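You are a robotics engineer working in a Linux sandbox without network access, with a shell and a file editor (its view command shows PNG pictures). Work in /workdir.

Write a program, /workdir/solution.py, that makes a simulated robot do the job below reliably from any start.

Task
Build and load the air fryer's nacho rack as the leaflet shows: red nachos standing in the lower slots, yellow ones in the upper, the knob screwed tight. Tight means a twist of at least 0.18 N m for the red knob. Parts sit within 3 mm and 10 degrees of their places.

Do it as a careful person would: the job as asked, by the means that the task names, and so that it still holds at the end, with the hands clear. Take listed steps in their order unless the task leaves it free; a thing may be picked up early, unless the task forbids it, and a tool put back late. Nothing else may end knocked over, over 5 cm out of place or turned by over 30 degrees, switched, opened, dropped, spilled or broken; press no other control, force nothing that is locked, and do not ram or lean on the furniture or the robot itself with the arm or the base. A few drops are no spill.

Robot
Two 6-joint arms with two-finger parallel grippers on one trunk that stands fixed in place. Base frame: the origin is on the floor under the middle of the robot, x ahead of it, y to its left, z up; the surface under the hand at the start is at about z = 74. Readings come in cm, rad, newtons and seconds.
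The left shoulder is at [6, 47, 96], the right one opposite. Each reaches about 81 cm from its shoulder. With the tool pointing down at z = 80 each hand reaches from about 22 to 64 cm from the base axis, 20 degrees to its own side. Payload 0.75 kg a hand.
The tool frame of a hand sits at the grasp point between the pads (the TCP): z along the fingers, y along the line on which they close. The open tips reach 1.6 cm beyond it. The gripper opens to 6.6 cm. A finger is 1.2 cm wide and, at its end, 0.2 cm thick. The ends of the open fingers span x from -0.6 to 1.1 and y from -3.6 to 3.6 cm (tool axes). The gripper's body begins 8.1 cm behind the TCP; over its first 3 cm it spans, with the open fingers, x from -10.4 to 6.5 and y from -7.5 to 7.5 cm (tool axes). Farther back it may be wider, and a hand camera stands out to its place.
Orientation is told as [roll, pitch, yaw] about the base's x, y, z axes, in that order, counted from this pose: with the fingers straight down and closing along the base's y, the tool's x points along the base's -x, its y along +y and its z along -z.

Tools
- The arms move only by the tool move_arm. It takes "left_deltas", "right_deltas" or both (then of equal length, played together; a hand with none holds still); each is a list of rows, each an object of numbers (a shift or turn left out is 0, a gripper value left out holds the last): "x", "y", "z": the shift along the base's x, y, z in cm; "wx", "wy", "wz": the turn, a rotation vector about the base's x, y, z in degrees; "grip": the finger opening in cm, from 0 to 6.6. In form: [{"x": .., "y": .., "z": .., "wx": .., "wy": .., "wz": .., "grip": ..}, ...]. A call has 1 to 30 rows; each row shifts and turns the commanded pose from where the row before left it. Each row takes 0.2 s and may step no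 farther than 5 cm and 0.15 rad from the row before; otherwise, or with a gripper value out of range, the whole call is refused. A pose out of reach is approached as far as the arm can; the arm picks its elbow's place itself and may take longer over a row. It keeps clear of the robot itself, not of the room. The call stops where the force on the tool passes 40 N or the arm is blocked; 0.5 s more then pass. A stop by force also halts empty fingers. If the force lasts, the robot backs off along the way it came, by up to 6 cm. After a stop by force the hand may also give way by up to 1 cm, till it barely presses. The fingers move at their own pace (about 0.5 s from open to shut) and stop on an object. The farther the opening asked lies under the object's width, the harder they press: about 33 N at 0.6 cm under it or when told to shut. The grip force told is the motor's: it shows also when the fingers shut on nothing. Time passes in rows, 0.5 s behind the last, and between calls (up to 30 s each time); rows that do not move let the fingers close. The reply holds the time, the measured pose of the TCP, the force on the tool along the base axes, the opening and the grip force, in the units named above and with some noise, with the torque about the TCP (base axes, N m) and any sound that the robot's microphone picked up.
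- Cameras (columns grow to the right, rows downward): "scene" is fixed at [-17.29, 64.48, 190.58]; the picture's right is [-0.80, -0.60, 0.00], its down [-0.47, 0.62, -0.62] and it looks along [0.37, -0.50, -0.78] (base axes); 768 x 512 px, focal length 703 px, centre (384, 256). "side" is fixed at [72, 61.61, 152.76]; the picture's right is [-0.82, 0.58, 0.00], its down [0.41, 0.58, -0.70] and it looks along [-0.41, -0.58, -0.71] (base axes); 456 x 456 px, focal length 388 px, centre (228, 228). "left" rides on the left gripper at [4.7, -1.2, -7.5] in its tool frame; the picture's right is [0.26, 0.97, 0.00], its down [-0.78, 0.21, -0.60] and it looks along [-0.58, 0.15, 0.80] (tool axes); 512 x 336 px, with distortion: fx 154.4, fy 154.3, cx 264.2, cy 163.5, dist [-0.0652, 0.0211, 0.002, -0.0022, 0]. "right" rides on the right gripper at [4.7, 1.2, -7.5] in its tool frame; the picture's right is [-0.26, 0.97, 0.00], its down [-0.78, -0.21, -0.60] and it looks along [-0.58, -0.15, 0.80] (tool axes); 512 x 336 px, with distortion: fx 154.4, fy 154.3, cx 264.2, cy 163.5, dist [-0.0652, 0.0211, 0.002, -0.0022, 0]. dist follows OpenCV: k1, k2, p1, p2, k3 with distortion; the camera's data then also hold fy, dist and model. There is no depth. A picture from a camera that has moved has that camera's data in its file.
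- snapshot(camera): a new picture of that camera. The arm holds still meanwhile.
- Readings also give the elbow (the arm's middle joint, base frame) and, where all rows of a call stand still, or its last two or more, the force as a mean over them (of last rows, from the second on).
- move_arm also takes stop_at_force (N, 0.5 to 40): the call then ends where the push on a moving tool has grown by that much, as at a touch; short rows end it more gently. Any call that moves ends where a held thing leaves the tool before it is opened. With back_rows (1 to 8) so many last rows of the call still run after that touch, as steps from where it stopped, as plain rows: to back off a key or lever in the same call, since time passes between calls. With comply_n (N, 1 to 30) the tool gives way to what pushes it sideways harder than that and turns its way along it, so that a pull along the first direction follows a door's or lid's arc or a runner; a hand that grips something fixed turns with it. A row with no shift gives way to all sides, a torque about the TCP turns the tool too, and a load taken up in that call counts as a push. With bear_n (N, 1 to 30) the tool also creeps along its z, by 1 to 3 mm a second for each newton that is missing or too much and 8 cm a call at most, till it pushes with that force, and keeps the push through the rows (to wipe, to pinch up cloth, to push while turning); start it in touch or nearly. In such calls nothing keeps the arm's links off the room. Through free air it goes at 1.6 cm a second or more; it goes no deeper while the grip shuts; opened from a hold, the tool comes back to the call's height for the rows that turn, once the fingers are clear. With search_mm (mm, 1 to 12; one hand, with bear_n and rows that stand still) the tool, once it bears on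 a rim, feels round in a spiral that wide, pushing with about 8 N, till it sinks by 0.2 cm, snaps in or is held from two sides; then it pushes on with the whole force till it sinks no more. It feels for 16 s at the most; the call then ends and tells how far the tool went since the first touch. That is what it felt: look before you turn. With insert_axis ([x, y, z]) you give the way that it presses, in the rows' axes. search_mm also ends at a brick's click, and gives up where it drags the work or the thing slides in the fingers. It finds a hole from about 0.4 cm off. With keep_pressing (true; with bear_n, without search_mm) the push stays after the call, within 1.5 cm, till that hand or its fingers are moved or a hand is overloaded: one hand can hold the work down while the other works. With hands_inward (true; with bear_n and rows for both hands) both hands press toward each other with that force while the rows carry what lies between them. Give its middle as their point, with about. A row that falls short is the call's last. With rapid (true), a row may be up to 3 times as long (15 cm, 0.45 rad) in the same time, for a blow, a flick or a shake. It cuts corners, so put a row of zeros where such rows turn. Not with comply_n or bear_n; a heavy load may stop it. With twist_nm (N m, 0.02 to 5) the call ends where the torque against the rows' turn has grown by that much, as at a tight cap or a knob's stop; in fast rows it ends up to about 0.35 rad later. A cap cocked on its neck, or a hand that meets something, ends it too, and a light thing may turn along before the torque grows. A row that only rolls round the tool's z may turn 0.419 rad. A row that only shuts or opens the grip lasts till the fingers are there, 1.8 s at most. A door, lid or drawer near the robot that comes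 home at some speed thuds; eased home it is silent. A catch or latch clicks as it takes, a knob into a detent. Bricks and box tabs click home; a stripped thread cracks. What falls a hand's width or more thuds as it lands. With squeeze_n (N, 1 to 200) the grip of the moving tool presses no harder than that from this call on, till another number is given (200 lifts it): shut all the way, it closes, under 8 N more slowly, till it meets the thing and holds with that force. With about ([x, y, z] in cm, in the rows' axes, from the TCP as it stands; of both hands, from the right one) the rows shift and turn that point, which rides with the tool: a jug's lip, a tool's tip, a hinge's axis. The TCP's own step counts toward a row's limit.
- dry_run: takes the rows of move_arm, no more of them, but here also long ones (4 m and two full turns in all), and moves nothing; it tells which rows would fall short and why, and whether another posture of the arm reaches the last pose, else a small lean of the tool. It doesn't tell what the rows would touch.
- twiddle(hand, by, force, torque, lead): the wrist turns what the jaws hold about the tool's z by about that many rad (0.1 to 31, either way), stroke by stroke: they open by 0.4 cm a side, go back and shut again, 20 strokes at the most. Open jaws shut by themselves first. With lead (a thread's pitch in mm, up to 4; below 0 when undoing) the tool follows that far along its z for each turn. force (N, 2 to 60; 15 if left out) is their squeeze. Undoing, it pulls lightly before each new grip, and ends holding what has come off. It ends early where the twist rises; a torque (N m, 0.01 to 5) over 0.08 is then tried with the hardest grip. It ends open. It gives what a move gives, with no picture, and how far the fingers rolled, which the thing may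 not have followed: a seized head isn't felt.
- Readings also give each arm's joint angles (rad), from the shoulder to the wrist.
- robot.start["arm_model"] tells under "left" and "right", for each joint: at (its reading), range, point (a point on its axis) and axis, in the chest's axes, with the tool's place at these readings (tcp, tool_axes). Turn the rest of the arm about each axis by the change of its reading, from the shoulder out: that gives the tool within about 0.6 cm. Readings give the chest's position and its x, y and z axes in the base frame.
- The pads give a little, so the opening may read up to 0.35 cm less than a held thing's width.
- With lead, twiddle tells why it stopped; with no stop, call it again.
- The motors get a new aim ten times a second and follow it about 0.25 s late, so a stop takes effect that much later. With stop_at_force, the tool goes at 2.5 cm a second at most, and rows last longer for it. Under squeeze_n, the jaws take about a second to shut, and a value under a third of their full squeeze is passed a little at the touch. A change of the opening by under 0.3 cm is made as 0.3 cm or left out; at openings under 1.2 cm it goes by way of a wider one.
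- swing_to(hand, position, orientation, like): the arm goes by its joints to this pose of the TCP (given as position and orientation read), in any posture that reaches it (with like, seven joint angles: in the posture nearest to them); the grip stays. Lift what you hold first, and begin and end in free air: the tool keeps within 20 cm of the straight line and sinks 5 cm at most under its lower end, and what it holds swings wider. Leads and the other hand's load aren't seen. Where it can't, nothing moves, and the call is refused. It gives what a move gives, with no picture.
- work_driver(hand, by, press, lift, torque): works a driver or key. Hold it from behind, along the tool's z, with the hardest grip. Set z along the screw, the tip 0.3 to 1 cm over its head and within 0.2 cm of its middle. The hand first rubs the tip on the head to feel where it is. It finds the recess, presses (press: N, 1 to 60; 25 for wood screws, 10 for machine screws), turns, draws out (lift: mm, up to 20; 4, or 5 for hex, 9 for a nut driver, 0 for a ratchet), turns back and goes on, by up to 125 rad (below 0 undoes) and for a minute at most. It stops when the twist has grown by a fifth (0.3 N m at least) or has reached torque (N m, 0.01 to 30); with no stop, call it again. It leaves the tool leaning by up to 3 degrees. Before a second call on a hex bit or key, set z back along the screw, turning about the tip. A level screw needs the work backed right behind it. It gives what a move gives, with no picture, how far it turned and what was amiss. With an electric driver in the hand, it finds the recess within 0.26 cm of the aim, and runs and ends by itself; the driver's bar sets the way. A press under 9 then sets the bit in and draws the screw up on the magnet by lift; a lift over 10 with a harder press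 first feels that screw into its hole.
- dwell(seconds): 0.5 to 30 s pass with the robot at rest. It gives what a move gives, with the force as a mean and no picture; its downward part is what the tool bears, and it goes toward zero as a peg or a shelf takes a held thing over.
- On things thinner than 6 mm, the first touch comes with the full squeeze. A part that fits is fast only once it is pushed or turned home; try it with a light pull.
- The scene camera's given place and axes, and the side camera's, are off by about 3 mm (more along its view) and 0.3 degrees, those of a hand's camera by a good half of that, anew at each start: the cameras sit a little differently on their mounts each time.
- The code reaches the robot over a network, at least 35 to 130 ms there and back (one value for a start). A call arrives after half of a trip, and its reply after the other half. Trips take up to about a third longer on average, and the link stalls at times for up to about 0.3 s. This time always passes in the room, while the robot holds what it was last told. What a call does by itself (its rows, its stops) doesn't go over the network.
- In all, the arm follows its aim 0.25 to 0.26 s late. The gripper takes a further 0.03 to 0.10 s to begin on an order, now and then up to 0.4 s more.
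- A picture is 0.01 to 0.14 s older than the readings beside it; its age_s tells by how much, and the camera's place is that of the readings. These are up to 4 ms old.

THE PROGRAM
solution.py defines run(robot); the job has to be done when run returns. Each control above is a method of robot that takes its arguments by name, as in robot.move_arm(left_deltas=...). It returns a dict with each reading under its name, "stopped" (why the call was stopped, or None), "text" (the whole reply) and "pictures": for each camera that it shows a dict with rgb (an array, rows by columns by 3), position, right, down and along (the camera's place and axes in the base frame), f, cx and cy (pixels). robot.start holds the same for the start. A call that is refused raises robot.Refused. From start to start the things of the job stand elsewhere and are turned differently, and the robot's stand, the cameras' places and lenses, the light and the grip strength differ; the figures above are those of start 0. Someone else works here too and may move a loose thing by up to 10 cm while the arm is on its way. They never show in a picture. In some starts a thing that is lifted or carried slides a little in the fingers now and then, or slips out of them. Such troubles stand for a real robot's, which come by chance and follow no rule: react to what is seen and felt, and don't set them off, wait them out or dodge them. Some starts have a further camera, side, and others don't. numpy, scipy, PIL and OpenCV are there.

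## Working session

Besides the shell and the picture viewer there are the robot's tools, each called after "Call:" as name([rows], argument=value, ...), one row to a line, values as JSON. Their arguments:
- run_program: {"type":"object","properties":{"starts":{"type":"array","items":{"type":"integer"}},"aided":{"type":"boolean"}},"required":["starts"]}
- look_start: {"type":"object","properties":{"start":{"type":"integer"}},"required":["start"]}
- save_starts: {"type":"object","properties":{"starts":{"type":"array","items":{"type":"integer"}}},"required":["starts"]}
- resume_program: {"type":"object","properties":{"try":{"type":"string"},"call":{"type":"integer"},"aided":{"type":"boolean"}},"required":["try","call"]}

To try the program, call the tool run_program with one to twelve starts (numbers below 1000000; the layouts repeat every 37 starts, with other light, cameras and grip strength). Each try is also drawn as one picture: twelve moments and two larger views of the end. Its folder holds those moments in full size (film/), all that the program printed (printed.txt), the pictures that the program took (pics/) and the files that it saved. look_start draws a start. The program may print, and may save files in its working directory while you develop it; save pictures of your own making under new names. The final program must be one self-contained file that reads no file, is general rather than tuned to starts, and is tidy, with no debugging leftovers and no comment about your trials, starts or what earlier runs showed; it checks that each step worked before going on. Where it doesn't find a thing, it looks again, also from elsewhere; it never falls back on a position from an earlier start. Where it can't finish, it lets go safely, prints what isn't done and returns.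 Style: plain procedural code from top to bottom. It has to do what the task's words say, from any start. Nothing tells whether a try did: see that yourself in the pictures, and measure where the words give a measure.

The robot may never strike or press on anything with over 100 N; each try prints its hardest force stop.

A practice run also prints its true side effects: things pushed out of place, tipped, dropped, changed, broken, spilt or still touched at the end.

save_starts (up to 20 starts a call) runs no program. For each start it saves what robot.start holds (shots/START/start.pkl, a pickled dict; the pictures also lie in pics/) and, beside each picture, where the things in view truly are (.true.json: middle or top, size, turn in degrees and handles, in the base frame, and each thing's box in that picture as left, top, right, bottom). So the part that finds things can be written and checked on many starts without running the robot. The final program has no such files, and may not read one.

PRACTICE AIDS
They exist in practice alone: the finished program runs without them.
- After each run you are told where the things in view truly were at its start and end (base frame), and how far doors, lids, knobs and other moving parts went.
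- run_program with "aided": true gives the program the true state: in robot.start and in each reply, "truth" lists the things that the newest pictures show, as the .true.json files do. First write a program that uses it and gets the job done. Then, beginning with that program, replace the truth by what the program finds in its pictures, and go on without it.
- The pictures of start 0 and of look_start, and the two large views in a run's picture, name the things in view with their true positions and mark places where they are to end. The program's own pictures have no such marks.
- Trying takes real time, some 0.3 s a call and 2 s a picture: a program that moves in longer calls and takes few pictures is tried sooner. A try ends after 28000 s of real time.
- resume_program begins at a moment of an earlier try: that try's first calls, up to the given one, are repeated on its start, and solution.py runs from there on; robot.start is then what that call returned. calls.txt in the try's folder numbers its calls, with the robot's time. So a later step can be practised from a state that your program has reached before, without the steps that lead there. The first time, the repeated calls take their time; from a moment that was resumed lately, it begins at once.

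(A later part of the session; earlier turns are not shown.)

```bash
cd /workdir; cat src/c_cal.py src/d_find.py src/dev.py
```

```text
def vantage(arm, target, distance, yaw=None, lean=0.0):
    """A pose within reach from which the camera sees the target, clear of the fingers."""
    facing = bearing(arm.shoulder, target)
    yaw = facing if yaw is None else yaw
    back = shift(0.22 * distance - 4.7, 0, 7.5 - distance)
    while abs(wrap(yaw - facing)) < 40 * DEG and lean < 45 * DEG and not reaches(arm, tool_at(target, yaw, lean) @ back):
        lean += 2 * DEG
    pose = tool_at(target, yaw, lean) @ back
    while not reaches(arm, pose):
        pose = shift(*-0.5 * heading(facing)) @ pose
    return pose


CALIBRATION_VIEWS = ((0, 0, 24), (45, 0, 20), (85, 28, 19), (95, 0, 16), (15, 0, 15), (-40, 0, 18), (-85, 28, 19),
                     (-95, 0, 21), (-10, 0, 19))


def calibrate(arm, rack):
    """Look at a rack from many sides, to learn where the hand truly is. Returns the rack's pose."""
    sights = []
    for k in range(3 * len(CALIBRATION_VIEWS)):
        yaw, lean, distance = CALIBRATION_VIEWS[k % len(CALIBRATION_VIEWS)]
        middle = rack[:3, 3]
        travel(arm, vantage(arm, middle, distance, bearing(arm.shoulder, middle) + yaw * DEG, lean * DEG), 6.0, rest=1)
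        view = look(arm)
        seen = see_rack_freely(view, middle)
        if seen is None:
            continue
        sights.append((view.q, inv(view.pose) @ seen))
        rack, worst = solve_calibration(arm, sights)
        if worst > 2.5: print('cal', k, six(seen), worst) #DEV
        while worst > 6 and len(sights) > 1:
            sights.pop(0)
            rack, worst = solve_calibration(arm, sights)
        if len(sights) == len(CALIBRATION_VIEWS):
            return rack
    return None
# ---------------------------------------------------------------- the things of the job

def tube(radius, low, high, count=40):
    return np.r_[ring(radius, low, count), ring(radius, high, count)]


def box(length, width, low, high):
    return np.array([(a * length / 2, b * width / 2, z) for a in (-1, 1) for b in (-1, 1) for z in (low, high)])


def dark_paint(view):
    return view.rgb[..., 2]


def black_paint(view):
    return 2 * view.rgb[..., 2] - view.rgb[..., 0]


def steel_paint(view):
    return -view.rgb[..., 0]


def wood_paint(view):
    return view.rgb[..., 2] - view.rgb[..., 0]


def red_paint(view):
    return 2 * view.rgb[..., 1] - view.rgb[..., 0] - view.rgb[..., 2]


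def yellow_paint(view):
    return -red_paint(view)


PAINTS = {"black": black_paint, "red": red_paint, "yellow": yellow_paint, "dark": dark_paint, "wood": wood_paint, "grey": rack_paint}
BOSS, SHOULDER, TIP = 1.1, 8.55, 10.1
POST_TIP = tube(0.3, SHOULDER, TIP, 16)
NACHO = np.array([(x + 0.35 * np.cos(a), y, z + 0.35 * np.sin(a)) for x, z in ((-2.23, 0.35), (2.23, 0.35), (0, 4.15))
                  for a in np.arange(12) * np.pi / 6 for y in (-0.15, 0.15)])
NACHO_BACK = np.array([(side * 2.0 * t, 0, 4.25 - 3.6 * t) for side in (-1, 1) for t in np.linspace(0, 0.6, 6)])

# Each thing's origin is under its middle. z: the height at which its colour is sought; pinch and width: where
# and how thick it is gripped; lean and reach: how far the tool may lean and the arm stretch with it.
THINGS = {
    "pan": dict(colours=[DARK], radius=8.9, height=1.6, z=1.0, pinch=8.0, width=0.95, lean=56, reach=56.3, paint="dark",
                bodies=[np.r_[ring(8.76, 0, 60), ring(8.9, 1.53, 60)]], spin=1e-4),
    "rack": dict(colours=[GREY], radius=8.45, height=2.1, z=0.5, pinch=1.62, width=2.4, lean=34, reach=57.5, paint="grey",
                 bodies=HOLES, spin=0.3, slots=[turn(z=45 * k * DEG) @ shift(5.3, 0, PLATE) for k in range(8)]),
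    "riser": dict(colours=[DARK, GREY], radius=1.35, height=3.57, z=2.2, pinch=2.5, width=2.66, lean=50, reach=REACH,
                  paint="black", bodies=[tube(1.33, 0, 3.57, 24)], spin=1e-4),
    "knob": dict(colours=[RED], radius=1.35, height=3.06, z=2.5, pinch=2.2, width=2.65, lean=48, reach=REACH, paint="red",
                 bodies=[apply(turn(z=22.5 * DEG), tube(1.4, 1.75, 3.06, 8))], spin=0.3),
    "stand": dict(radius=8.0, z=1.2, paint="wood", bodies=[box(25.0, 7.17, 0, 1.17)], spin=0.1,
                  slots=[placed((k - 3.5) * 3.1, 0, 1.2, np.pi / 2) for k in range(8)]),
}


def new_thing(name):
    return SimpleNamespace(name=name, pose=None, foot=0.0, load=[None] * 8, along=[None] * 8, trouble=[0] * 8,
                           **THINGS[name])


def refit(thing, view, pose, spread=None):
    """A thing's pose near the given one, and how well the picture bears it out, from 0 to 1."""
    if spread is None:
        spread = (1, 1, 0.15, 0.02, 0.02, thing.spin) if thing.foot else (1, 1, 0.05, 0.002, 0.002, thing.spin)
    widths = {"rack": (4, 3, 2, 1.5), "stand": (10, 6, 3, 2, 1.5)}.get(thing.name, (6, 3, 2, 1.5))
    pose, share, count = fit([view], PAINTS[thing.paint], thing.bodies, pose, spread, widths)
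    if VERBOSE: print('  refit', thing.name, six(pose), round(share, 2), count) #DEV
    unhidden = 1 - 0.04 * sum(map(bool, thing.load)) if thing.name == "rack" else 1
    return pose, share / unhidden * min(1, count / (8 * thing.radius))


def guess_stand(views, near, within):
    """The rough pose of a nacho stand, its long axis pointing away from the robot, in a list."""
    points, kinds = top_view(views, near, within + 15, job.table + 1.5)
    reds = cv2.blur((kinds == RED).astype(np.float32), (25, 25)) > 0.004
    cells, best = grid((0, 0), 15, CELL, 0), (0.45, [])
    for yaw in np.arange(-88, 90, 4) * DEG:
        local = abs(apply(turn(z=-yaw), cells))
        score = stand_out(kinds, [WOOD, RED], np.maximum(local[..., 0] - 12.5, local[..., 1] - 3.7))
        score *= (apart(points.T, near).T <= within) * (0.7 + 0.3 * reds)
        if score.max() > best[0]:
            best = score.max(), [placed(*points[np.unravel_index(score.argmax(), score.shape)][:2], job.table, yaw)]
    return best[1]


def guesses(thing, view, near, within):
    """Rough poses that a thing may have, within some distance of a place."""
    found, foot = [], job.table + thing.foot
    large = [other for other in job.loose if thing.name == "riser" and other.radius > 2]
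    places = [middle for middle in find_discs([view], thing.colours, thing.radius, foot + thing.z, near, within)
              if between_stands(middle) and all(apart(middle, other.pose[:3, 3]) > 8.5 for other in large)]
    for middle in places[:6]:
        guess = shift(middle[0], middle[1], foot)
        if thing.name == "rack":
            guess = match_holes(view, guess, 1.2)
        if thing.name in ("rack", "knob"):
            found += [guess, guess @ turn(z=22.5 * DEG)]
        else:
            found += [shift(*k * heading(bearing(view.pose[:3, 3], middle))) @ guess for k in (0, -0.9, 0.9)]
    return found


def seek(thing, views, near, within):
    """The pose of a thing that stands within some distance of a place, or None."""
    rough = guess_stand(views, near, within) if thing.name == "stand" else None
    best = 0.25 if rough else 0.55, None
    for view in views:
        for guess in guesses(thing, view, near, within) if rough is None else rough:
            pose, merit = refit(thing, view, guess)
            if thing.radius < 2:
                rim = outline(view, apply(pose, thing.bodies[0]))[0]
                merit *= np.isfinite(sample(view, view.clear, rim[None])).mean() ** 0.5
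            merit -= 0.004 * apart(pose[:3, 3], view.pose[:3, 3])
            if merit > best[0]:
                best = merit, pose
    return best[1]


def note(thing, pose):
    """Keep a thing's pose. A rack on the post keeps the order of its slots, and tells where the pan is."""
    if thing is job.pan:
        pose = placed(*pose[:3, 3], yaw_of(thing.pose))
    if thing is job.tier:
        pose = pose @ turn(z=45 * DEG * round((yaw_of(thing.pose) - yaw_of(pose)) / (45 * DEG)))
        note(job.pan, shift(z=-thing.foot) @ pose)
    thing.pose = pose


def see_again(thing, view):
    """Refine a thing's pose from a picture. Returns whether it is still about where it was."""
    pose, merit = refit(thing, view, thing.pose)
    if merit < 0.45 and thing.name == "rack":
        pose, merit = refit(thing, view, match_holes(view, thing.pose, 0.9, 9))
    if merit >= 0.45:
        note(thing, pose)
    return merit >= 0.45


def see_post(view):
    """Refine the pan's place from the bright tip of its post."""
    pose, share, count = fit([view], steel_paint, [POST_TIP], job.pan.pose, (0.3, 0.3, 0.02, 1e-4, 1e-4, 1e-4),
                             (5, 3, 2, 1.5))
    if VERBOSE: print('  post', six(pose), share, count) #DEV
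    if share > 0.45 and count > 8 and apart(pose[:3, 3], job.pan.pose[:3, 3]) < 0.3:
        note(job.pan, pose)


def square_up(view, rack):
    """Turn a rack's pose by an eighth if need be, so that its axes lie as the square hole in its hub."""
    hole = box(0.95, 0.95, 2.09, 2.1)
    fits = [fit([view], rack_paint, [hole], rack.pose @ turn(z=yaw), (0.05, 0.05, 0.02, 1e-4, 1e-4, 1e-4), (2, 1.5))[1]
            for yaw in (0, 45 * DEG)]
    if VERBOSE: print('  square', fits) #DEV
    if fits[1] > fits[0]:
        rack.pose = rack.pose @ turn(z=45 * DEG)


def between_stands(point):
    return all(arm.stand.pose is None or side_of(arm) * apply(inv(arm.stand.pose), point)[1] < -3.5 for arm in job.arms)


def nacho_colour(views, pose):
    """'red' or 'yellow' for a nacho that stands at the pose, else None."""
    values = np.array([sample(view, red_paint(view), apply(pose, NACHO_BACK)[None]) for view in views])
    value = np.nanmedian(values) if np.isfinite(values).sum() > 3 else 0.0
    if VERBOSE: print('  chroma', round(value)) #DEV
    return "red" if value < -22 else "yellow" if value > 14 else None


def floor_plan(views, near):
    """For each cell of the table: how far it is from the table's edge, and from things that are no parts of the job."""
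    points, kinds = top_view(views, near, 70, job.table)
    blue = cv2.morphologyEx((kinds == BLUE).astype(np.uint8), cv2.MORPH_OPEN, np.ones((3, 3)))
    _, parts, stats, _ = cv2.connectedComponentsWithStats(blue)
    large = np.isin(parts, 1 + np.flatnonzero(stats[1:, cv2.CC_STAT_AREA] > 0.1 * stats[1:, cv2.CC_STAT_AREA].max()))
    table = np.zeros_like(blue)
    cv2.fillConvexPoly(table, cv2.convexHull(cv2.findNonZero(large.astype(np.uint8))), 1)
    taken = (table > 0) & (blue == 0)
    for x, y, radius, top in obstacles():
        taken &= apart(points.T, (x, y)).T > radius + 2.5
    taken = cv2.morphologyEx(taken.astype(np.uint8), cv2.MORPH_OPEN, np.ones((7, 7)))
    edge, room, depth = (CELL * cv2.distanceTransform(m, cv2.DIST_L2, cv2.DIST_MASK_PRECISE)
                         for m in (table, 1 - taken, taken))
    return SimpleNamespace(points=points, edge=edge, room=room - depth)


def obstacles(without=()):
    """The things of the job as upright cylinders: x, y, radius and the height of the top."""
    found = []
    for thing in job.loose + [arm.stand for arm in job.arms]:
        if any(thing is other for other in without):
            continue
        if thing.name == "stand":
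            found += [(*(thing.pose @ slot)[:2, 3], 3.8, job.table + 5.7) for slot in thing.slots]
        else:
            found.append((*thing.pose[:2, 3], thing.radius, job.table + thing.height))
    return found


# ---------------------------------------------------------------- looking round

def side_of(arm):
    return np.sign(arm.shoulder[1])


def park(arm):
    """Raise the hand and take it back to its own side."""
    home = tool_at(arm.shoulder + 30 * heading(-10 * DEG * side_of(arm)) + (0, 0, job.table + 24 - arm.shoulder[2]), 0)
    if apart(where(arm)[:3, 3], home[:3, 3]) > 3:
        travel(arm, home)


def travel(arm, pose, clear=None, **options):
    """Go up, across at a safe height over the table, and down to the pose. The other arm makes way first."""
    if job.busy is not arm:
        other, job.busy = job.busy, None
        if other is not None:
            park(other)
        job.busy = arm
    if clear is None:
        clear = job.top + (6.5 if arm.holding else 4.0)
    stops = []
    for end in (where(arm), pose):
        high = shift(z=max(job.table + clear - end[2, 3], 0)) @ end
        while not reaches(arm, high) and high[2, 3] > end[2, 3] + 0.1:
            high = shift(*-0.3 * heading(bearing(arm.shoulder, high[:3, 3]))) @ high
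        stops.append(high)
    return glide(arm, *stops, pose, **options)


def look_over(arm, middle, aside=0.0):
    """Pictures from high up that together show the table round a point."""
    views = []
    for ahead in (-15, 2, 19):
        travel(arm, vantage(arm, np.r_[middle[0] + ahead, middle[1] + aside, job.table], 36, 0.0))
        views.append(look(arm))
    return views


def locate(arm, thing):
    """Look for a thing where it was last seen, then farther round. Returns the pictures."""
    thing = job.tier if thing is job.pan and job.tier else thing
    last = thing.pose[:3, 3]
    for distance, within in ((22, 12), (32, 16), (None, 45)):
        if distance is None:
            views = look_over(arm, last, 8 * side_of(arm))
        else:
            travel(arm, vantage(arm, last + (0, 0, thing.z), distance), rest=1)
            views = [look(arm)]
            if thing.radius > 2 and see_again(thing, views[0]):
                return views
        pose = seek(thing, views, last, within)
        if pose is not None:
            note(thing, pose)
            return views
    raise Unfinished("the %s was not found" % thing.name)


def agree_on_pan(middle):
    """Turn each arm's frame about its shoulder till both arms see the pan in the same place."""
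    seen = [seek(job.pan, arm.views, middle, 40) for arm in job.arms]
    if any(pose is None for pose in seen):
        return
    levers = [np.cross((0, 0, 1), pose[:3, 3] - arm.shoulder)[:2] for arm, pose in zip(job.arms, seen)]
    angles = np.linalg.solve(np.c_[levers[0], -levers[1]], seen[1][:2, 3] - seen[0][:2, 3])
    print('agree', angles * 1000) #DEV
    if abs(angles).max() < 0.04:
        for arm, angle in zip(job.arms, angles):
            swing = shift(*arm.shoulder) @ turn(z=angle) @ shift(*-arm.shoulder)
            arm.offsets[0] += angle
            for thing in arm.views + [arm.rack]:
                thing.pose = swing @ thing.pose


def survey():
    """Calibrate both arms on their racks, find all the things and map the table."""
    for arm in job.arms:
        home = arm.shoulder + 45 * heading(-33 * DEG * side_of(arm))
        seen = [make_view(arm, job.robot.start["pictures"][arm.side])]
        for aside in (0, -10, 10, None):
            places = find_discs(seen, [GREY], 8.4, job.table + 0.5, home, 24)
            arm.rack.pose = calibrate(arm, shift(*places[0])) if places else None
            if arm.rack.pose is not None or aside is None:
                break
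            seen = look_over(arm, home, aside)
        need(arm.rack.pose is not None, "the %s rack was not found" % arm.side)
        arm.views = look_over(arm, arm.rack.pose[:3, 3])
    middle = (job.arms[0].rack.pose[:3, 3] + job.arms[1].rack.pose[:3, 3]) / 2
    agree_on_pan(middle)
    for aside in (-12, 12, None):
        views = job.arms[0].views + job.arms[1].views
        for arm in job.arms:
            if arm.stand.pose is None:
                arm.stand.pose = seek(arm.stand, arm.views, arm.rack.pose[:3, 3] + (5, 18 * side_of(arm), 0), 22)
        for part in job.loose:
            if part.pose is None and (part is job.pan or job.pan.pose is not None):
                part.pose = seek(part, views, middle, 45)
        missing = [thing.name for thing in job.loose + [arm.stand for arm in job.arms] if thing.pose is None]
        if not missing or aside is None:
            break
        for arm in job.arms:
            arm.views = look_over(arm, arm.rack.pose[:3, 3] + (4, 0, 0), aside * side_of(arm))
    need(not missing, "not found: " + ", ".join(missing))
    job.floor = floor_plan(views, middle)
    for arm in job.arms: arm.views = None #DEV


def begin(robot):
    job.robot, job.table, job.busy, job.tier, job.top = robot, 74.0, None, None, TIP
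    job.arms = [new_arm(side, robot.start) for side in ("left", "right")]
    job.pan, job.riser, job.knob = job.loose = [new_thing(name) for name in ("pan", "riser", "knob")]
    for arm in job.arms:
        arm.rack, arm.stand = new_thing("rack"), new_thing("stand")
        job.loose.append(arm.rack)
    take(robot.start)


# ---- development wrapper (never part of the final program)
import pickle, base64, zlib, time
np.set_printoptions(precision=2, suppress=True, linewidth=160)
VERBOSE = False
DEV = SimpleNamespace(drives=[], n=0, log=[], moves=[], marks={}, last=None, truth=None)
class Spy:
    def __init__(s, robot): s._r = robot; s.Refused = robot.Refused; s.start = robot.start
    def __getattr__(s, name):
        f = getattr(s._r, name)
        def call(**kw):
            out = f(**kw); DEV.n += 1
            if name == 'snapshot':
                DEV.truth = out.get('truth')
                import sys
                fr = sys._getframe(1); tag = []
                while fr and len(tag) < 4: tag.append(fr.f_code.co_name); fr = fr.f_back
                arm = [a for a in job.arms if a.side == kw['camera']]
                DEV.log.append(dict(n=DEV.n, cam=kw['camera'], pic=dict(out['pictures'][kw['camera']]), truth=out.get('truth'), tag='<'.join(tag[1:]),
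                                    job=freeze(('robot', 'floor'))))
            else:
                DEV.last = out
                DEV.moves.append((DEV.n, name, kw, {k: v for k, v in out.items() if k not in ('pictures', 'truth')}))
            return out
        return call
def freeze(skip):
    keep = [getattr(a, 'views', None) for a in job.arms]
    for a in job.arms: a.views = None
    out = pickle.dumps({k: v for k, v in vars(job).items() if k not in skip})
    for a, v in zip(job.arms, keep): a.views = v
    return out
def mark(name):
    f = job.floor; small = SimpleNamespace(points=f.points[0, 0], edge=(f.edge * 4).clip(0, 100).astype(np.int8), room=(f.room * 4).clip(-100, 100).astype(np.int8), n=len(f.points))
    DEV.marks[name] = (DEV.n, base64.b64encode(zlib.compress(pickle.dumps((freeze(('robot', 'floor')), small)))).decode())
    print('MARK', name, DEV.n, 't', DEV.last and DEV.last['clock'])
def restore(robot, n, blob):
    state, f = pickle.loads(zlib.decompress(base64.b64decode(blob))); vars(job).update(pickle.loads(state)); job.robot = robot; DEV.n = n
    half = (f.n - 1) / 2 * CELL; job.floor = SimpleNamespace(points=grid(f.points + half, half, CELL, job.table), edge=f.edge / 4, room=f.room / 4)
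def dump():
    open("out.txt", "w").write("\n".join(OUT) + "\n")
    pickle.dump(DEV.log, open('log.pkl', 'wb')); pickle.dump(DEV.moves, open('mov.pkl', 'wb')); pickle.dump(DEV.marks, open('marks.pkl', 'wb'))
    pickle.dump(DEV.drives, open('drives.pkl', 'wb'))
    if hasattr(DEV, 'extra'): pickle.dump(DEV.extra, open('extra.pkl', 'wb'))
def err(arm, pose):
    e = gap(pose, where(arm)); return np.r_[e[:3] * 10, e[3:] / DEG].round(1)
def six(p): return np.r_[p[:3, 3], turn_of(turn(z=-yaw_of(p)) @ p)[:2] / DEG, yaw_of(p) / DEG]
import builtins
OUT = []
def print(*a):
    line = " ".join(str(x) for x in a); OUT.append(line)
    if line.startswith(("UNFIN", "DROP", "STOP", "!")): builtins.print(line[:160])
def run(robot):
    try: experiment(Spy(robot))
    except Unfinished as e: print("UNFINISHED", e)
    finally: dump()
def truth(name):
    T = DEV.truth['things'] if isinstance(DEV.truth, dict) else DEV.truth
    return [t for t in T or [] if name in t['name']]
def brief(reply): return ' | '.join(l for l in reply['text'].split('\n') if not l.startswith(('left', 'right', 'chest', 'clock', 'stops so')))
def true_radii():
    R = truth('rack'); N = truth('nacho')
    if not R: return ''
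    top = max(R, key=lambda t: t['centre'][2]) if job.tier.foot > 5 else min(R, key=lambda t: apart(t['centre'], job.tier.pose[:3, 3]))
    out = [None] * 8
    for t in N:
        if apart(t['centre'], top['centre']) < 9 and 0 < t['centre'][2] - top['centre'][2] < 3:
            out[int(round((bearing(top['centre'], t['centre']) - yaw_of(job.tier.pose)) / (45 * DEG))) % 8] = round(float(apart(t['centre'], top['centre'])) - 5.3, 2)
    return out
```

```bash
cd /workdir; cat src/e_hand.py src/f_stack.py
```

```text
# ---------------------------------------------------------------- gripping and carrying

PINCH = 1.0
HOUSING = np.r_[[(x, y, -8.1) for x in np.linspace(-10.4, 6.5, 12) for y in np.linspace(-7.5, 7.5, 9)],
                [(x, y, z) for x, z in ((6.5, -6.2), (5.2, -6.6), (4.0, -7.0)) for y in (-3, -1.5, 0, 1.5, 3)]]


def pinch_at(point, yaw, lean):
    """The tool's pose that has the point between the fingers' ends."""
    return tool_at(point, yaw, lean) @ shift(z=-PINCH)


def comfortable(arm, pose, reach=REACH):
    q = inverse(arm, pose)
    return reaches(arm, pose, reach) and 0.33 < q[4] < 2.1 and abs(q[3]) < 1.85 and abs(q[5]) < 2.9


def at_cells(field, points):
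    """The values that a map of the table has under the points."""
    cells = np.rint((points - job.floor.points[0, 0]) / CELL).astype(int).clip(0, len(field) - 1)
    return field[cells[..., 0], cells[..., 1]]


def awkwardness(arm, pose, opening, without):
    """What counts against a grip: a wrist turned far round, and a hand near the table or the things on it."""
    fingers = np.concatenate([(FINGER + (0, opening / 2, 0)) * (1, side, 1) for side in (-1, 1)])
    points = apply(pose, np.r_[fingers, HOUSING])
    things = np.array(obstacles(without) + [(*job.pan.pose[:2, 3], 0.3 if job.top == TIP else 1.4, job.table + job.top)])
    beside = np.linalg.norm(points[:, None, :2] - things[:, :2], axis=2) - things[:, 2]
    foreign = at_cells(job.floor.room, points) + 0.3 * (points[:, 2] - job.table)
    clearance = min(np.maximum(beside, points[:, None, 2] - things[:, 3]).min(), foreign.min(),
                    points[len(fingers):, 2].min() - job.table)
    return 2 * abs(wrap(yaw_of(pose) - bearing(arm.shoulder, pose[:3, 3]))) + 25 * max(0.0, 1.1 - clearance)


def grip_costs(arm, part, foot, lean, yaws, rise):
    """For each yaw, how awkward it is to hold the part with its foot at a place and to raise it from there."""
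    poses = [pinch_at(np.add(foot, (0, 0, part.pinch)), yaw, lean) for yaw in yaws]
    without = [part, job.pan] if foot[2] > job.table + 0.5 else [part]
    return np.array([awkwardness(arm, pose, part.width + 2, without)
                     if comfortable(arm, pose, part.reach) and comfortable(arm, shift(z=rise) @ pose, part.reach)
                     else np.inf for pose in poses])


def plan_grip(arm, part, foot, rise, twist=None, step=10, most=90):
    """The cheapest way to take a part and set it down with its foot at a place: cost, grip here, grip there.

    twist, if given, is the turn that the part must get, up to quarter turns. The grips tried lie step degrees
    apart and lean by most degrees at most.
    """
    yaws, best = yaw_of(part.pose) + np.arange(0, 360, step) * DEG, (np.inf, None, None)
    for lean in np.arange(0, min(part.lean, most) + 1, 2) * DEG:
        if lean / DEG > best[0]:
            break
        costs = (grip_costs(arm, part, part.pose[:3, 3], lean, yaws, min(rise, 4))[:, None]
                 + grip_costs(arm, part, foot, lean, yaws + (twist or 0.0), rise) + lean / DEG)
        if twist is not None:
            costs[abs(wrap(yaws[:, None] - yaws, 90 * DEG)) > DEG] = np.inf
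        i, j = np.unravel_index(costs.argmin(), costs.shape)
        if costs[i, j] < best[0]:
            best = (costs[i, j], pinch_at(part.pose[:3, 3] + (0, 0, part.pinch), yaws[i], lean),
                    pinch_at(np.add(foot, (0, 0, part.pinch)), yaws[j] + (twist or 0.0), lean))
    return best


def look_closely(arm, part, grasp):
    """Look at a part from just above its grip. Returns whether it is still there."""
    open_to(arm, part.width + 2)
    travel(arm, grasp @ shift(z=-3.2), rest=1)
    view = look(arm)
    if not see_again(job.tier if part is job.pan and job.tier else part, view):
        return False
    if part is job.pan and not job.tier:
        see_post(view)
    if part.name == "rack":
        square_up(view, part)
    return True


def close_in(arm, grasp, width, force=FIRM):
    """Go down to a grip from just above it, and shut the fingers. Returns whether they hold a thing of that width."""
    glide(arm, shift(z=1.1) @ grasp, speed=8.0)
    lower(arm, grasp, 0.6)
    if shut_on(arm, width, force):
        if VERBOSE: print('  took', arm.opening, err(arm, grasp)) #DEV
        return True
    print('MISSED', DEV.n, width, arm.opening, err(arm, grasp)) #DEV
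    let_go(arm, width)
    return False


def in_fingers(arm, pose):
    """The pose, in the tool's frame, of a thing that was at a pose and has been gripped about its middle."""
    held = inv(where(arm)) @ pose
    held[1, 3] = 0.0
    return held


def take_part(arm, part, grasp, force=FIRM):
    """Grip a part that the hand is above. Returns its pose in the hand, or None."""
    grasp = shift(*part.pose[:3, 3] + (0, 0, part.pinch) - apply(grasp, (0, 0, PINCH))) @ grasp
    return in_fingers(arm, part.pose) if close_in(arm, grasp, part.width, force) else None


def let_go(arm, width):
    """Open the fingers and draw them back."""
    open_to(arm, min(max(width, arm.opening) + 1.2, WIDE))
    glide(arm, shift(z=2) @ where(arm) @ shift(z=-2.0), speed=10.0, rest=1)


def set_down(arm, part, held, end):
    """Put a held part on the table and let go."""
    travel(arm, shift(z=1.5) @ end, speed=12.0)
    lower(arm, shift(z=-0.05) @ end, 0.6)
    pose = where(arm) @ held
    part.pose = placed(*pose[:2, 3], job.table, yaw_of(pose))
    let_go(arm, part.width)


def carry(arm, part, spot):
    """Move a small part to a free spot on the table."""
    for _ in range(4):
        locate(arm, part)
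        cost, grasp, end = plan_grip(arm, part, spot, 5.0)
        need(cost < np.inf, "the %s is out of reach" % part.name)
        print('carry', part.name, arm.side, round(cost, 1), six(grasp @ DOWN), six(end @ DOWN)) #DEV
        held = take_part(arm, part, grasp) if look_closely(arm, part, grasp) else None
        if held is not None:
            try:
                return set_down(arm, part, held, end)
            except Dropped:
                part.pose = shift(*where(arm)[:2, 3], job.table)
    raise Unfinished("the %s could not be moved" % part.name)


# ---------------------------------------------------------------- making room

def free_cells(radius, without):
    """The table's cells, and at each the gap that a disc there leaves to the other things."""
    points = job.floor.points
    gaps = [apart(points.T, thing).T - thing[2] for thing in obstacles(without)]
    return points, np.min(gaps + [job.floor.room], 0) - radius


def small_parts():
    return [part for part in job.loose if part.radius < 2]


def pan_route(main, most):
    """Straight legs along which the pan slides to within a distance of the main arm, and as near the other as may be."""
    points, gaps = free_cells(job.pan.radius, [job.pan] + small_parts())
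    gaps = np.minimum(gaps, job.floor.edge - 5.7)
    cost = 0.3 * np.maximum(11 - job.floor.edge, 0) + 1.4 * np.maximum(8.5 - job.floor.edge, 0)
    cost += 0.6 * np.maximum(3 - gaps, 0)
    for arm in job.arms:
        distance = apart(points.T, arm.shoulder).T
        cost += 3 * np.maximum(distance - (most if arm is main else 67), 0) + (arm is not main) * np.maximum(distance - 57, 0)
    for part in small_parts():
        cost += 1.5 * (apart(points.T, part.pose[:3, 3]).T < 12)
    route, ends = [job.pan.pose[:3, 3]], points[gaps > 0.8]
    for _ in range(3):
        ways = route[-1] + (ends - route[-1]) * np.linspace(0, 1, 30)[:, None, None]
        open_way = at_cells(gaps, ways).min(0) >= min(0.8, at_cells(gaps, route[-1]) - 0.2)
        gains = np.where(open_way, at_cells(cost, route[-1]) - at_cells(cost, ends), 0) - 0.02 * apart(ends.T, route[-1])
        if len(ends) == 0 or gains.max() < 2.5:
            break
        route.append(ends[gains.argmax()])
    return route


def side_spot(arm, part, way):
    """A free place for a small part, well within the arm's reach and away from the pan's way."""
    points, gaps = free_cells(part.radius, [part])
    distance = apart(points.T, arm.shoulder).T
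    cost = (4 * np.maximum(4 - gaps, 0) + 4 * np.maximum(3.5 - job.floor.edge, 0) + 2 * np.maximum(distance - 53, 0)
            + 2 * np.maximum(28 - distance, 0) + 0.1 * apart(points.T, part.pose[:3, 3]).T
            + 2 * np.maximum(17 - np.min([apart(points.T, point).T for point in way], 0), 0))
    for other in job.arms:
        cost += 100 * (side_of(other) * apply(inv(other.stand.pose), points)[..., 1] > -7)
    return points[np.unravel_index(cost.argmin(), cost.shape)]


def nearer_arm(pose):
    return min(job.arms, key=lambda arm: apart(arm.shoulder, pose[:3, 3]))


def slide_pan(spot):
    """Slide the pan straight to a spot, by its post or the hub of the upper rack: it is too heavy to lift."""
    arm = min(job.arms, key=lambda arm: plan_grip(arm, job.pan, spot, 0.0)[0])
    expected = job.pan.pose[:3, 3]
    locate(arm, job.pan)
    cost, grasp, end = plan_grip(arm, job.pan, spot, 0.0, 0.0)
    if grasp is None:
        cost, grasp, end = plan_grip(arm, job.pan, spot, 0.0)
    need(cost < np.inf, "the pan is out of reach")
    if apart(expected, job.pan.pose[:3, 3]) > 2 or not look_closely(arm, job.pan, grasp):
        return
    held = take_part(arm, job.pan, grasp)
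    if held is not None:
        print('slide', arm.side, six(grasp @ DOWN), six(end @ DOWN)) #DEV
        try:
            glide(arm, shift(z=where(arm)[2, 3] - end[2, 3]) @ end, speed=7.0, rest=1)
        except Dropped:
            pass
        if VERBOSE: print('  slid', err(arm, end), arm.force, arm.opening) #DEV
        pose = where(arm) @ held
        pose = placed(*pose[:2, 3], job.table, yaw_of(pose))
        if job.tier:
            job.tier.pose = pose @ inv(job.pan.pose) @ job.tier.pose
        job.pan.pose = pose
        let_go(arm, job.pan.width)
        locate(arm, job.pan)


def bring_pan(main, most=54.5):
    """Move the pan to where the arms reach it, and the small parts out of its way."""
    for _ in range(12):
        route = pan_route(main, most)
        print('pan route', np.array(route)[:, :2].round(1).tolist(), np.array([apart(a.shoulder, route[-1]) for a in job.arms]), main.side) #DEV
        if len(route) == 1:
            return
        way = np.concatenate([np.linspace(a, b, 12) for a, b in zip(route, route[1:])])
        for part in small_parts():
            if apart(way[2:].T, part.pose[:3, 3]).min() < 11.5:
                arm = nearer_arm(part.pose)
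                carry(arm, part, side_spot(arm, part, way))
        slide_pan(route[1])


# ---------------------------------------------------------------- stacking on the post

def feel_post(arm):
    """Find how the square post is turned: the jaws come closest when they lie flat on two of its sides."""
    pan, felt, turns = job.pan, [], np.arange(90) * DEG
    locate(arm, pan)
    for _ in range(12):
        grasp = plan_grip(arm, pan, pan.pose[:3, 3], 0.0, step=90)[1]
        need(grasp is not None, "the pan is out of reach")
        if not felt:
            if not look_closely(arm, pan, grasp) or take_part(arm, pan, grasp) is None:
                locate(arm, pan)
                continue
        else:
            glide(arm, grasp)
            if not shut_on(arm, pan.width):
                felt = []
                let_go(arm, pan.width)
                continue
        felt = felt[-1:] + [(yaw_of(where(arm)), arm.opening)]
        print('feel', round(felt[-1][0] / DEG), arm.opening) #DEV
        middle = apply(where(arm) @ in_fingers(arm, shift(z=pan.pinch) @ pan.pose), (0, 0, 0))
        open_to(arm, pan.width + 2)
        if felt[-1][1] < 0.83:
            pan.pose = placed(*middle[:2], pan.pose[2, 3], felt[-1][0])
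            glide(arm, shift(z=4) @ where(arm))
            if look_closely(arm, pan, grasp):
                return
            felt = []
            continue
        misfit = sum(weight * (0.8 * (abs(np.cos(turns - yaw)) + abs(np.sin(turns - yaw))) - 0.05 - width) ** 2
                     for weight, (yaw, width) in zip((3, 1), felt[::-1]))
        pan.pose = placed(*middle[:2], pan.pose[2, 3], turns[misfit.argmin()])
    raise Unfinished("the pan's post was not found")


def in_hand(arm, part, held):
    """Look at a held part, since it may have slid in the fingers."""
    view = look(arm)
    seen, merit = refit(part, view, view.tool @ held, (0.3, 0.3, 0.3, 0.05, 0.05, part.spin / 3))
    if VERBOSE: print('  in hand', six(inv(view.tool @ held) @ seen)) #DEV
    return held if merit < 0.45 else inv(view.tool) @ seen


def sink(arm, goal, step, slack=0.55):
    """Lower the tool to the goal; where the held part rests on an edge, stir it till it goes on."""
    left = lower(arm, goal, step)
    for radius in (0.12, 0.2, 0.3, 0.4):
        if left < slack:
            break
        print('wiggle', DEV.n, radius, err(arm, goal), arm.force) #DEV
        wiggle(arm, radius, 0.4 * radius)
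        if where(arm)[2, 3] - goal[2, 3] < left - 0.15:
            left = lower(arm, goal, step)
    return left < slack


def slide_on(arm, seated, seat):
    """Lower a held part over the post till the tool is at its seated pose. Returns whether it got there."""
    stages = (TIP + 0.15, 0.5), (SHOULDER + 0.15, 0.4), (SHOULDER - 1.0, 0.3), (seat, 0.9)
    return all(sink(arm, shift(z=height - seat) @ seated, step) for height, step in stages)


def try_on_post(arm, part, seat):
    """Take a part and slide it down the post, till its foot is at the given height. Returns whether it got there."""
    locate(arm, part)
    foot, rise = job.pan.pose[:3, 3] + (0, 0, seat), TIP + 1.5 - seat
    grasp = plan_grip(arm, part, foot, rise)[1]
    need(grasp is not None, "the %s is out of reach" % part.name)
    if not look_closely(arm, part, grasp):
        return False
    twist = yaw_of(job.pan.pose) - yaw_of(part.pose) if part.name == "rack" else None
    cost, grasp, end = plan_grip(arm, part, foot, rise, twist)
    print('put', part.name, arm.side, round(cost, 1), six(grasp @ DOWN), six(end @ DOWN)) #DEV
    held = take_part(arm, part, grasp)
    if held is None:
        return False
    grasp = where(arm)
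    travel(arm, shift(z=rise) @ end, rest=1, speed=14.0)
    held = in_hand(arm, part, held)
    yaw = yaw_of(where(arm) @ held)
    if twist is not None:
        yaw += wrap(yaw_of(job.pan.pose) - yaw, 90 * DEG)
    if slide_on(arm, placed(*foot, yaw) @ inv(held), seat):
        part.pose = placed(*foot, yaw)
        let_go(arm, part.width)
        return True
    glide(arm, shift(z=rise) @ end, speed=5.0)
    set_down(arm, part, held, grasp)
    return False


def put_on_post(arm, part):
    """Put a rack or the riser on the post, on top of what is there."""
    seat = job.pan.height if job.tier else BOSS
    for _ in range(4):
        if part.name == "rack":
            feel_post(arm)
        else:
            locate(arm, job.pan)
        try:
            if try_on_post(arm, part, seat):
                break
        except Dropped:
            part.pose = shift(*where(arm)[:2, 3], job.table)
    else:
        raise Unfinished("the %s did not go on the post" % part.name)
    job.loose = [other for other in job.loose if other is not part]
    part.foot, job.pan.height = seat, seat + part.height
    if part.name == "rack":
        job.tier = part
        locate(arm, part)
        print('tier', six(part.pose)) #DEV
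        need(abs(part.pose[2, 3] - job.table - seat) < 0.55, "the rack is not seated")
    if part is job.riser:
        job.pan.pinch = SHOULDER - 0.25
    elif seat > BOSS:
        job.pan.pinch, job.pan.width = seat + part.pinch, part.width


# ---------------------------------------------------------------- the knob

THREAD, TIGHT = 0.55, 0.26


def set_knob(arm):
    """Take the knob and set it on the post's threaded tip. Returns its pose in the hand, or None."""
    knob, seat = job.knob, job.pan.height
    locate(arm, job.pan)
    foot = job.pan.pose[:3, 3] + (0, 0, seat + THREAD)
    locate(arm, knob)
    cost, grasp, end = plan_grip(arm, knob, foot, 2.0, step=45, most=0)
    print('knob', arm.side, round(cost, 1)) #DEV
    if cost > 20:
        carry(arm, knob, side_spot(arm, knob, [foot]))
        return None
    held = take_part(arm, knob, grasp) if look_closely(arm, knob, grasp) else None
    if held is None:
        return None
    grasp = where(arm)
    travel(arm, shift(z=2.0) @ end, rest=1)
    held = in_hand(arm, knob, held)
    resting = placed(*foot, yaw_of(where(arm) @ held)) @ inv(held)
    lower(arm, shift(z=TIP + 0.15 - seat - THREAD) @ resting, 0.5)
    if sink(arm, resting, 0.25, 0.4):
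        print('knob rests', err(arm, resting)) #DEV
        knob.pose = resting @ held
        return held
    glide(arm, shift(z=2.0) @ end, speed=5.0)
    set_down(arm, knob, held, grasp)
    return None


def regrip_knob(arm):
    """Grip the knob on the post anew, with the wrist turned far back. Returns its pose in the hand, or None."""
    knob = job.knob
    for _ in range(3):
        yaw = bearing(arm.shoulder, knob.pose[:3, 3]) + 125 * DEG
        grasp = pinch_at(apply(knob.pose, (0, 0, knob.pinch)), yaw + wrap(yaw_of(knob.pose) - yaw, 45 * DEG), 0)
        held = take_part(arm, knob, grasp, GENTLE) if look_closely(arm, knob, grasp) else None
        if held is not None:
            return held
        locate(arm, job.pan)
        bring_pan(arm)
        knob.pose = placed(*job.pan.pose[:2, 3], knob.pose[2, 3], yaw_of(knob.pose))
    return None


def tighten(arm, friction):
    """Turn on in small steps, pressing so that the pan stays. Returns whether the twist has come up to TIGHT."""
    bear(arm, 2.2)
    twists = [0.0, 0.0]
    while len(twists) < 16 and np.mean(twists[-3:]) < TIGHT:
        roll(arm, 1.5 * DEG, 1, rest=3)
        twists.append(arm.twist - friction)
    print('tighten', np.array(twists[2:]), 'friction', round(friction, 2)) #DEV
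    return np.mean(twists[-3:]) >= TIGHT


def turn_knob(arm, held):
    """Screw the knob down stroke by stroke. Returns whether it is tight."""
    knob, frictions, tight = job.knob, [], False
    for _ in range(20):
        squeeze(arm, FIRM)
        bear(arm, 1.0)
        roll(arm, 0.1, 1, rest=3)
        frictions.append(arm.twist)
        if roll(arm, 2.55 - arm.q[5], 30, twist_nm=0.12):
            tight = tighten(arm, max(np.median(frictions), 0.03))
        pose = where(arm) @ held
        knob.pose = placed(*pose[:2, 3], knob.pose[2, 3], yaw_of(pose))
        print('stroke', DEV.n, 'q5', round(arm.q[5], 2), six(knob.pose), 'over seat', round(knob.pose[2, 3] - job.pan.pose[2, 3] - job.pan.height, 2), round(frictions[-1], 2), arm.opening, [(t['centre'], t['yaw']) for t in truth('pan')]) #DEV
        bear(arm, 0.7)
        squeeze(arm, GENTLE)
        let_go(arm, knob.width)
        held = None if tight else regrip_knob(arm)
        if held is None:
            return tight
    let_go(arm, knob.width)
    raise Unfinished("the knob does not come tight")


def screw_knob(arm):
    """Screw the knob on the post, tight."""
    knob = job.knob
    for _ in range(6):
        try:
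            held = set_knob(arm)
            if held is None:
                continue
            job.loose = [other for other in job.loose if other is not knob]
            knob.foot, job.top = job.pan.height, job.pan.height + knob.height
            if turn_knob(arm, held):
                break
        except Dropped:
            pass
        knob.foot, knob.pose = 0.0, shift(*where(arm)[:2, 3], job.table)
    else:
        raise Unfinished("the knob did not go on the post")
    job.pan.pinch, job.pan.width = knob.foot + knob.pinch, knob.width
    view = locate(arm, job.pan)[-1]
    see_again(knob, view)
    print('knob over seat', knob.pose[2, 3] - job.pan.pose[2, 3] - knob.foot) #DEV
    need(knob.pose[2, 3] - job.pan.pose[2, 3] < knob.foot + 0.4, "the knob is tight but not down on the rack")
```

```bash
cd /workdir; cat mk.sh tmp/sm.sh tmp/lib.py tmp/res.py tmp/t7.py tmp/full.py; ls runs | tail -20
```

```text
#!/bin/bash
# usage: mk.sh experiment.py  (dev build)  |  mk.sh  (final build)
cd /workdir
if [ -n "$1" ]; then cat src/[a-z]_*.py | sed 's/^def run(robot)/def real_run(robot)/' | cat - src/dev.py "$@" > solution.py
else cat src/[a-z]_*.py | grep -v '#DEV' > solution.py; fi
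python3 tmp/chk.py solution.py
#!/bin/bash
# sm.sh RUN [pattern]
for d in /workdir/runs/$1*; do echo "== $(basename $d)"; grep -E "${2:-^(inspect|tighten|knob over|MISS|NOT IN|wiggle|DROP|UNFIN|POSTURE|!|carry|stand off|Not done|Trace)}" $d/out.txt | cut -c1-170; done
import sys,glob,pickle,json; sys.path.insert(0,'/workdir/tmp')
for _f in sorted(glob.glob('/workdir/src/[a-z]_*.py')): exec(compile(open(_f).read(),_f,'exec'))
from mont import mont
np.set_printoptions(precision=2,suppress=True,linewidth=160)
job.table=74.0; VERBOSE=False
def load(run): return pickle.load(open(glob.glob(f'/workdir/runs/{run}*')[0]+'/log.pkl','rb'))
def V(d):
    vars(job).update(pickle.loads(d['job'])); return make_view([a for a in job.arms if a.side==d['cam']][0],d['pic'])
def six(p): return np.r_[p[:3, 3], turn_of(turn(z=-yaw_of(p)) @ p)[:2] / DEG, yaw_of(p) / DEG]
def draw(view,bodies=(),S=2,box=None,text='',pts=None,gain=1.0,col=(0,255,0)):
    x0,y0,x1,y1=box if box is not None else (0,0,view.rgb.shape[1],view.rgb.shape[0])
    M=np.float32([[S,0,(.5-x0)*S-.5],[0,S,(.5-y0)*S-.5]])
    im=cv2.warpAffine(np.clip(view.rgb[...,::-1]*gain,0,255).astype(np.uint8),M,(int((x1-x0)*S),int((y1-y0)*S)),flags=cv2.INTER_CUBIC)
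    P=[outline(view,b,2.0)[0] for b in bodies]+([np.asarray(pts)] if pts is not None else [])
    for p in P:
        for q in (project(view,p)-(x0,y0)+.5)*S-.5:
            if abs(q).max()<5000: cv2.circle(im,(int(round(q[0])),int(round(q[1]))),1 if S>3 else 0,col,-1)
    cv2.putText(im,text,(3,12),0,.45,(0,255,255)); return im
def around(view,p,w,h=None):
    u=project(view,np.asarray(p,float)); h=h or w; return (int(u[0]-w),int(u[1]-h),int(u[0]-w)+2*w,int(u[1]-h)+2*h)
def show(ims,cols): mont(list(ims),cols,'/workdir/tmp/a.png')
def start_arms(s):
    st=pickle.load(open(f'/workdir/shots/{s}/start.pkl','rb')); job.arms=[new_arm(h,st) for h in ('left','right')]; take(st); return st
def fitdims(views,paint,make,x0,widths=(6,4,3,2,1.5,1.5)):
    x=np.array(x0,float); ims=[np.where(v.clear,gaussian_filter(paint(v),.6),np.nan) for v in views]
    for w in widths:
        E=[find_edges(v,im,make(x),w) for v,im in zip(views,ims)]
        def res(x):
            o=[]
            for v,(P,px,n,_) in zip(views,E):
                if not len(px): continue
                best=np.full(len(px),1e9)
                for b in make(x):
                    C=project(v,outline(v,b,0.5)[0]).astype(np.float32)
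                    d=np.array([cv2.pointPolygonTest(C,(float(a),float(c)),True) for a,c in px]); best=np.where(abs(d)<abs(best),d,best)
                o.append(best)
            return np.concatenate(o)
        r=least_squares(res,x,loss='cauchy',f_scale=w/4,diff_step=None,x_scale=1,jac=lambda x:np.array([(res(x+e*.01)-res(x-e*.01))/.02 for e in np.eye(len(x))]).T,max_nfev=8); x=r.x
    return x,np.median(abs(r.fun))
PAL=np.array([(0,0,0),(255,130,40),(60,140,200),(0,0,255),(70,70,70),(220,220,220)],np.uint8)
def topim(views,mid,half=50,z=75,S=2): return cv2.resize(PAL[top_view(views,mid,half,z)[1][::-1,::-1]],None,fx=S,fy=S,interpolation=0)
import sys,pickle,glob
m=pickle.load(open(glob.glob(f'/workdir/runs/{sys.argv[1]}*')[0]+'/marks.pkl','rb')); n,b=m[sys.argv[2]]
open('/workdir/tmp/blob.py','w').write(f'N0={n}\nBLOB={b!r}\n'); print(n,len(b),{k:v[0] for k,v in m.items()})
import sys,pickle,glob,numpy as np
for dname in sorted(glob.glob(f'/workdir/runs/{sys.argv[1]}*')):
    L=pickle.load(open(dname+'/log.pkl','rb')); K=pickle.load(open(dname+'/marks.pkl','rb')); ev=[(v[0],'|'+k+'|') for k,v in K.items() if len(k)==1]; last=None
    for e in L:
        T=e['truth']; T=T['things'] if isinstance(T,dict) else T
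        pan=[t for t in T or [] if 'pan' in t['name']]
        if not pan: continue
        R=sorted([t for t in T if 'rack' in t['name'] and np.hypot(*np.subtract(t['centre'],pan[0]['centre'])[:2])<.3 and t['centre'][2]<82.2],key=lambda t:t['centre'][2])
        rel=[int((r['yaw']-pan[0]['yaw']+45)%90-45) for r in R]
        if rel and (last is None or len(rel)>len(last) or (len(rel)==len(last) and max(abs(np.subtract(rel,last)))>1)): ev.append((e['n']-.5,e['tag'][:4]+':'+','.join(map(str,rel)))); last=rel
    print(dname[-8:],' '.join(x[1] for x in sorted(ev)))
def experiment(robot):
    global VERBOSE
    VERBOSE = True
    try: real_run(robot)
    except Exception:
        import traceback; print('! CRASH', DEV.n); print(traceback.format_exc())
036_start11
036_start12
036_start16
036_start2
036_start3
036_start4
036_start5
036_start7
036_start8
036_start9
037_start13
037_start14
037_start15
037_start3
038_start0
038_start10
038_start16
038_start3
038_start5
038_start9
```

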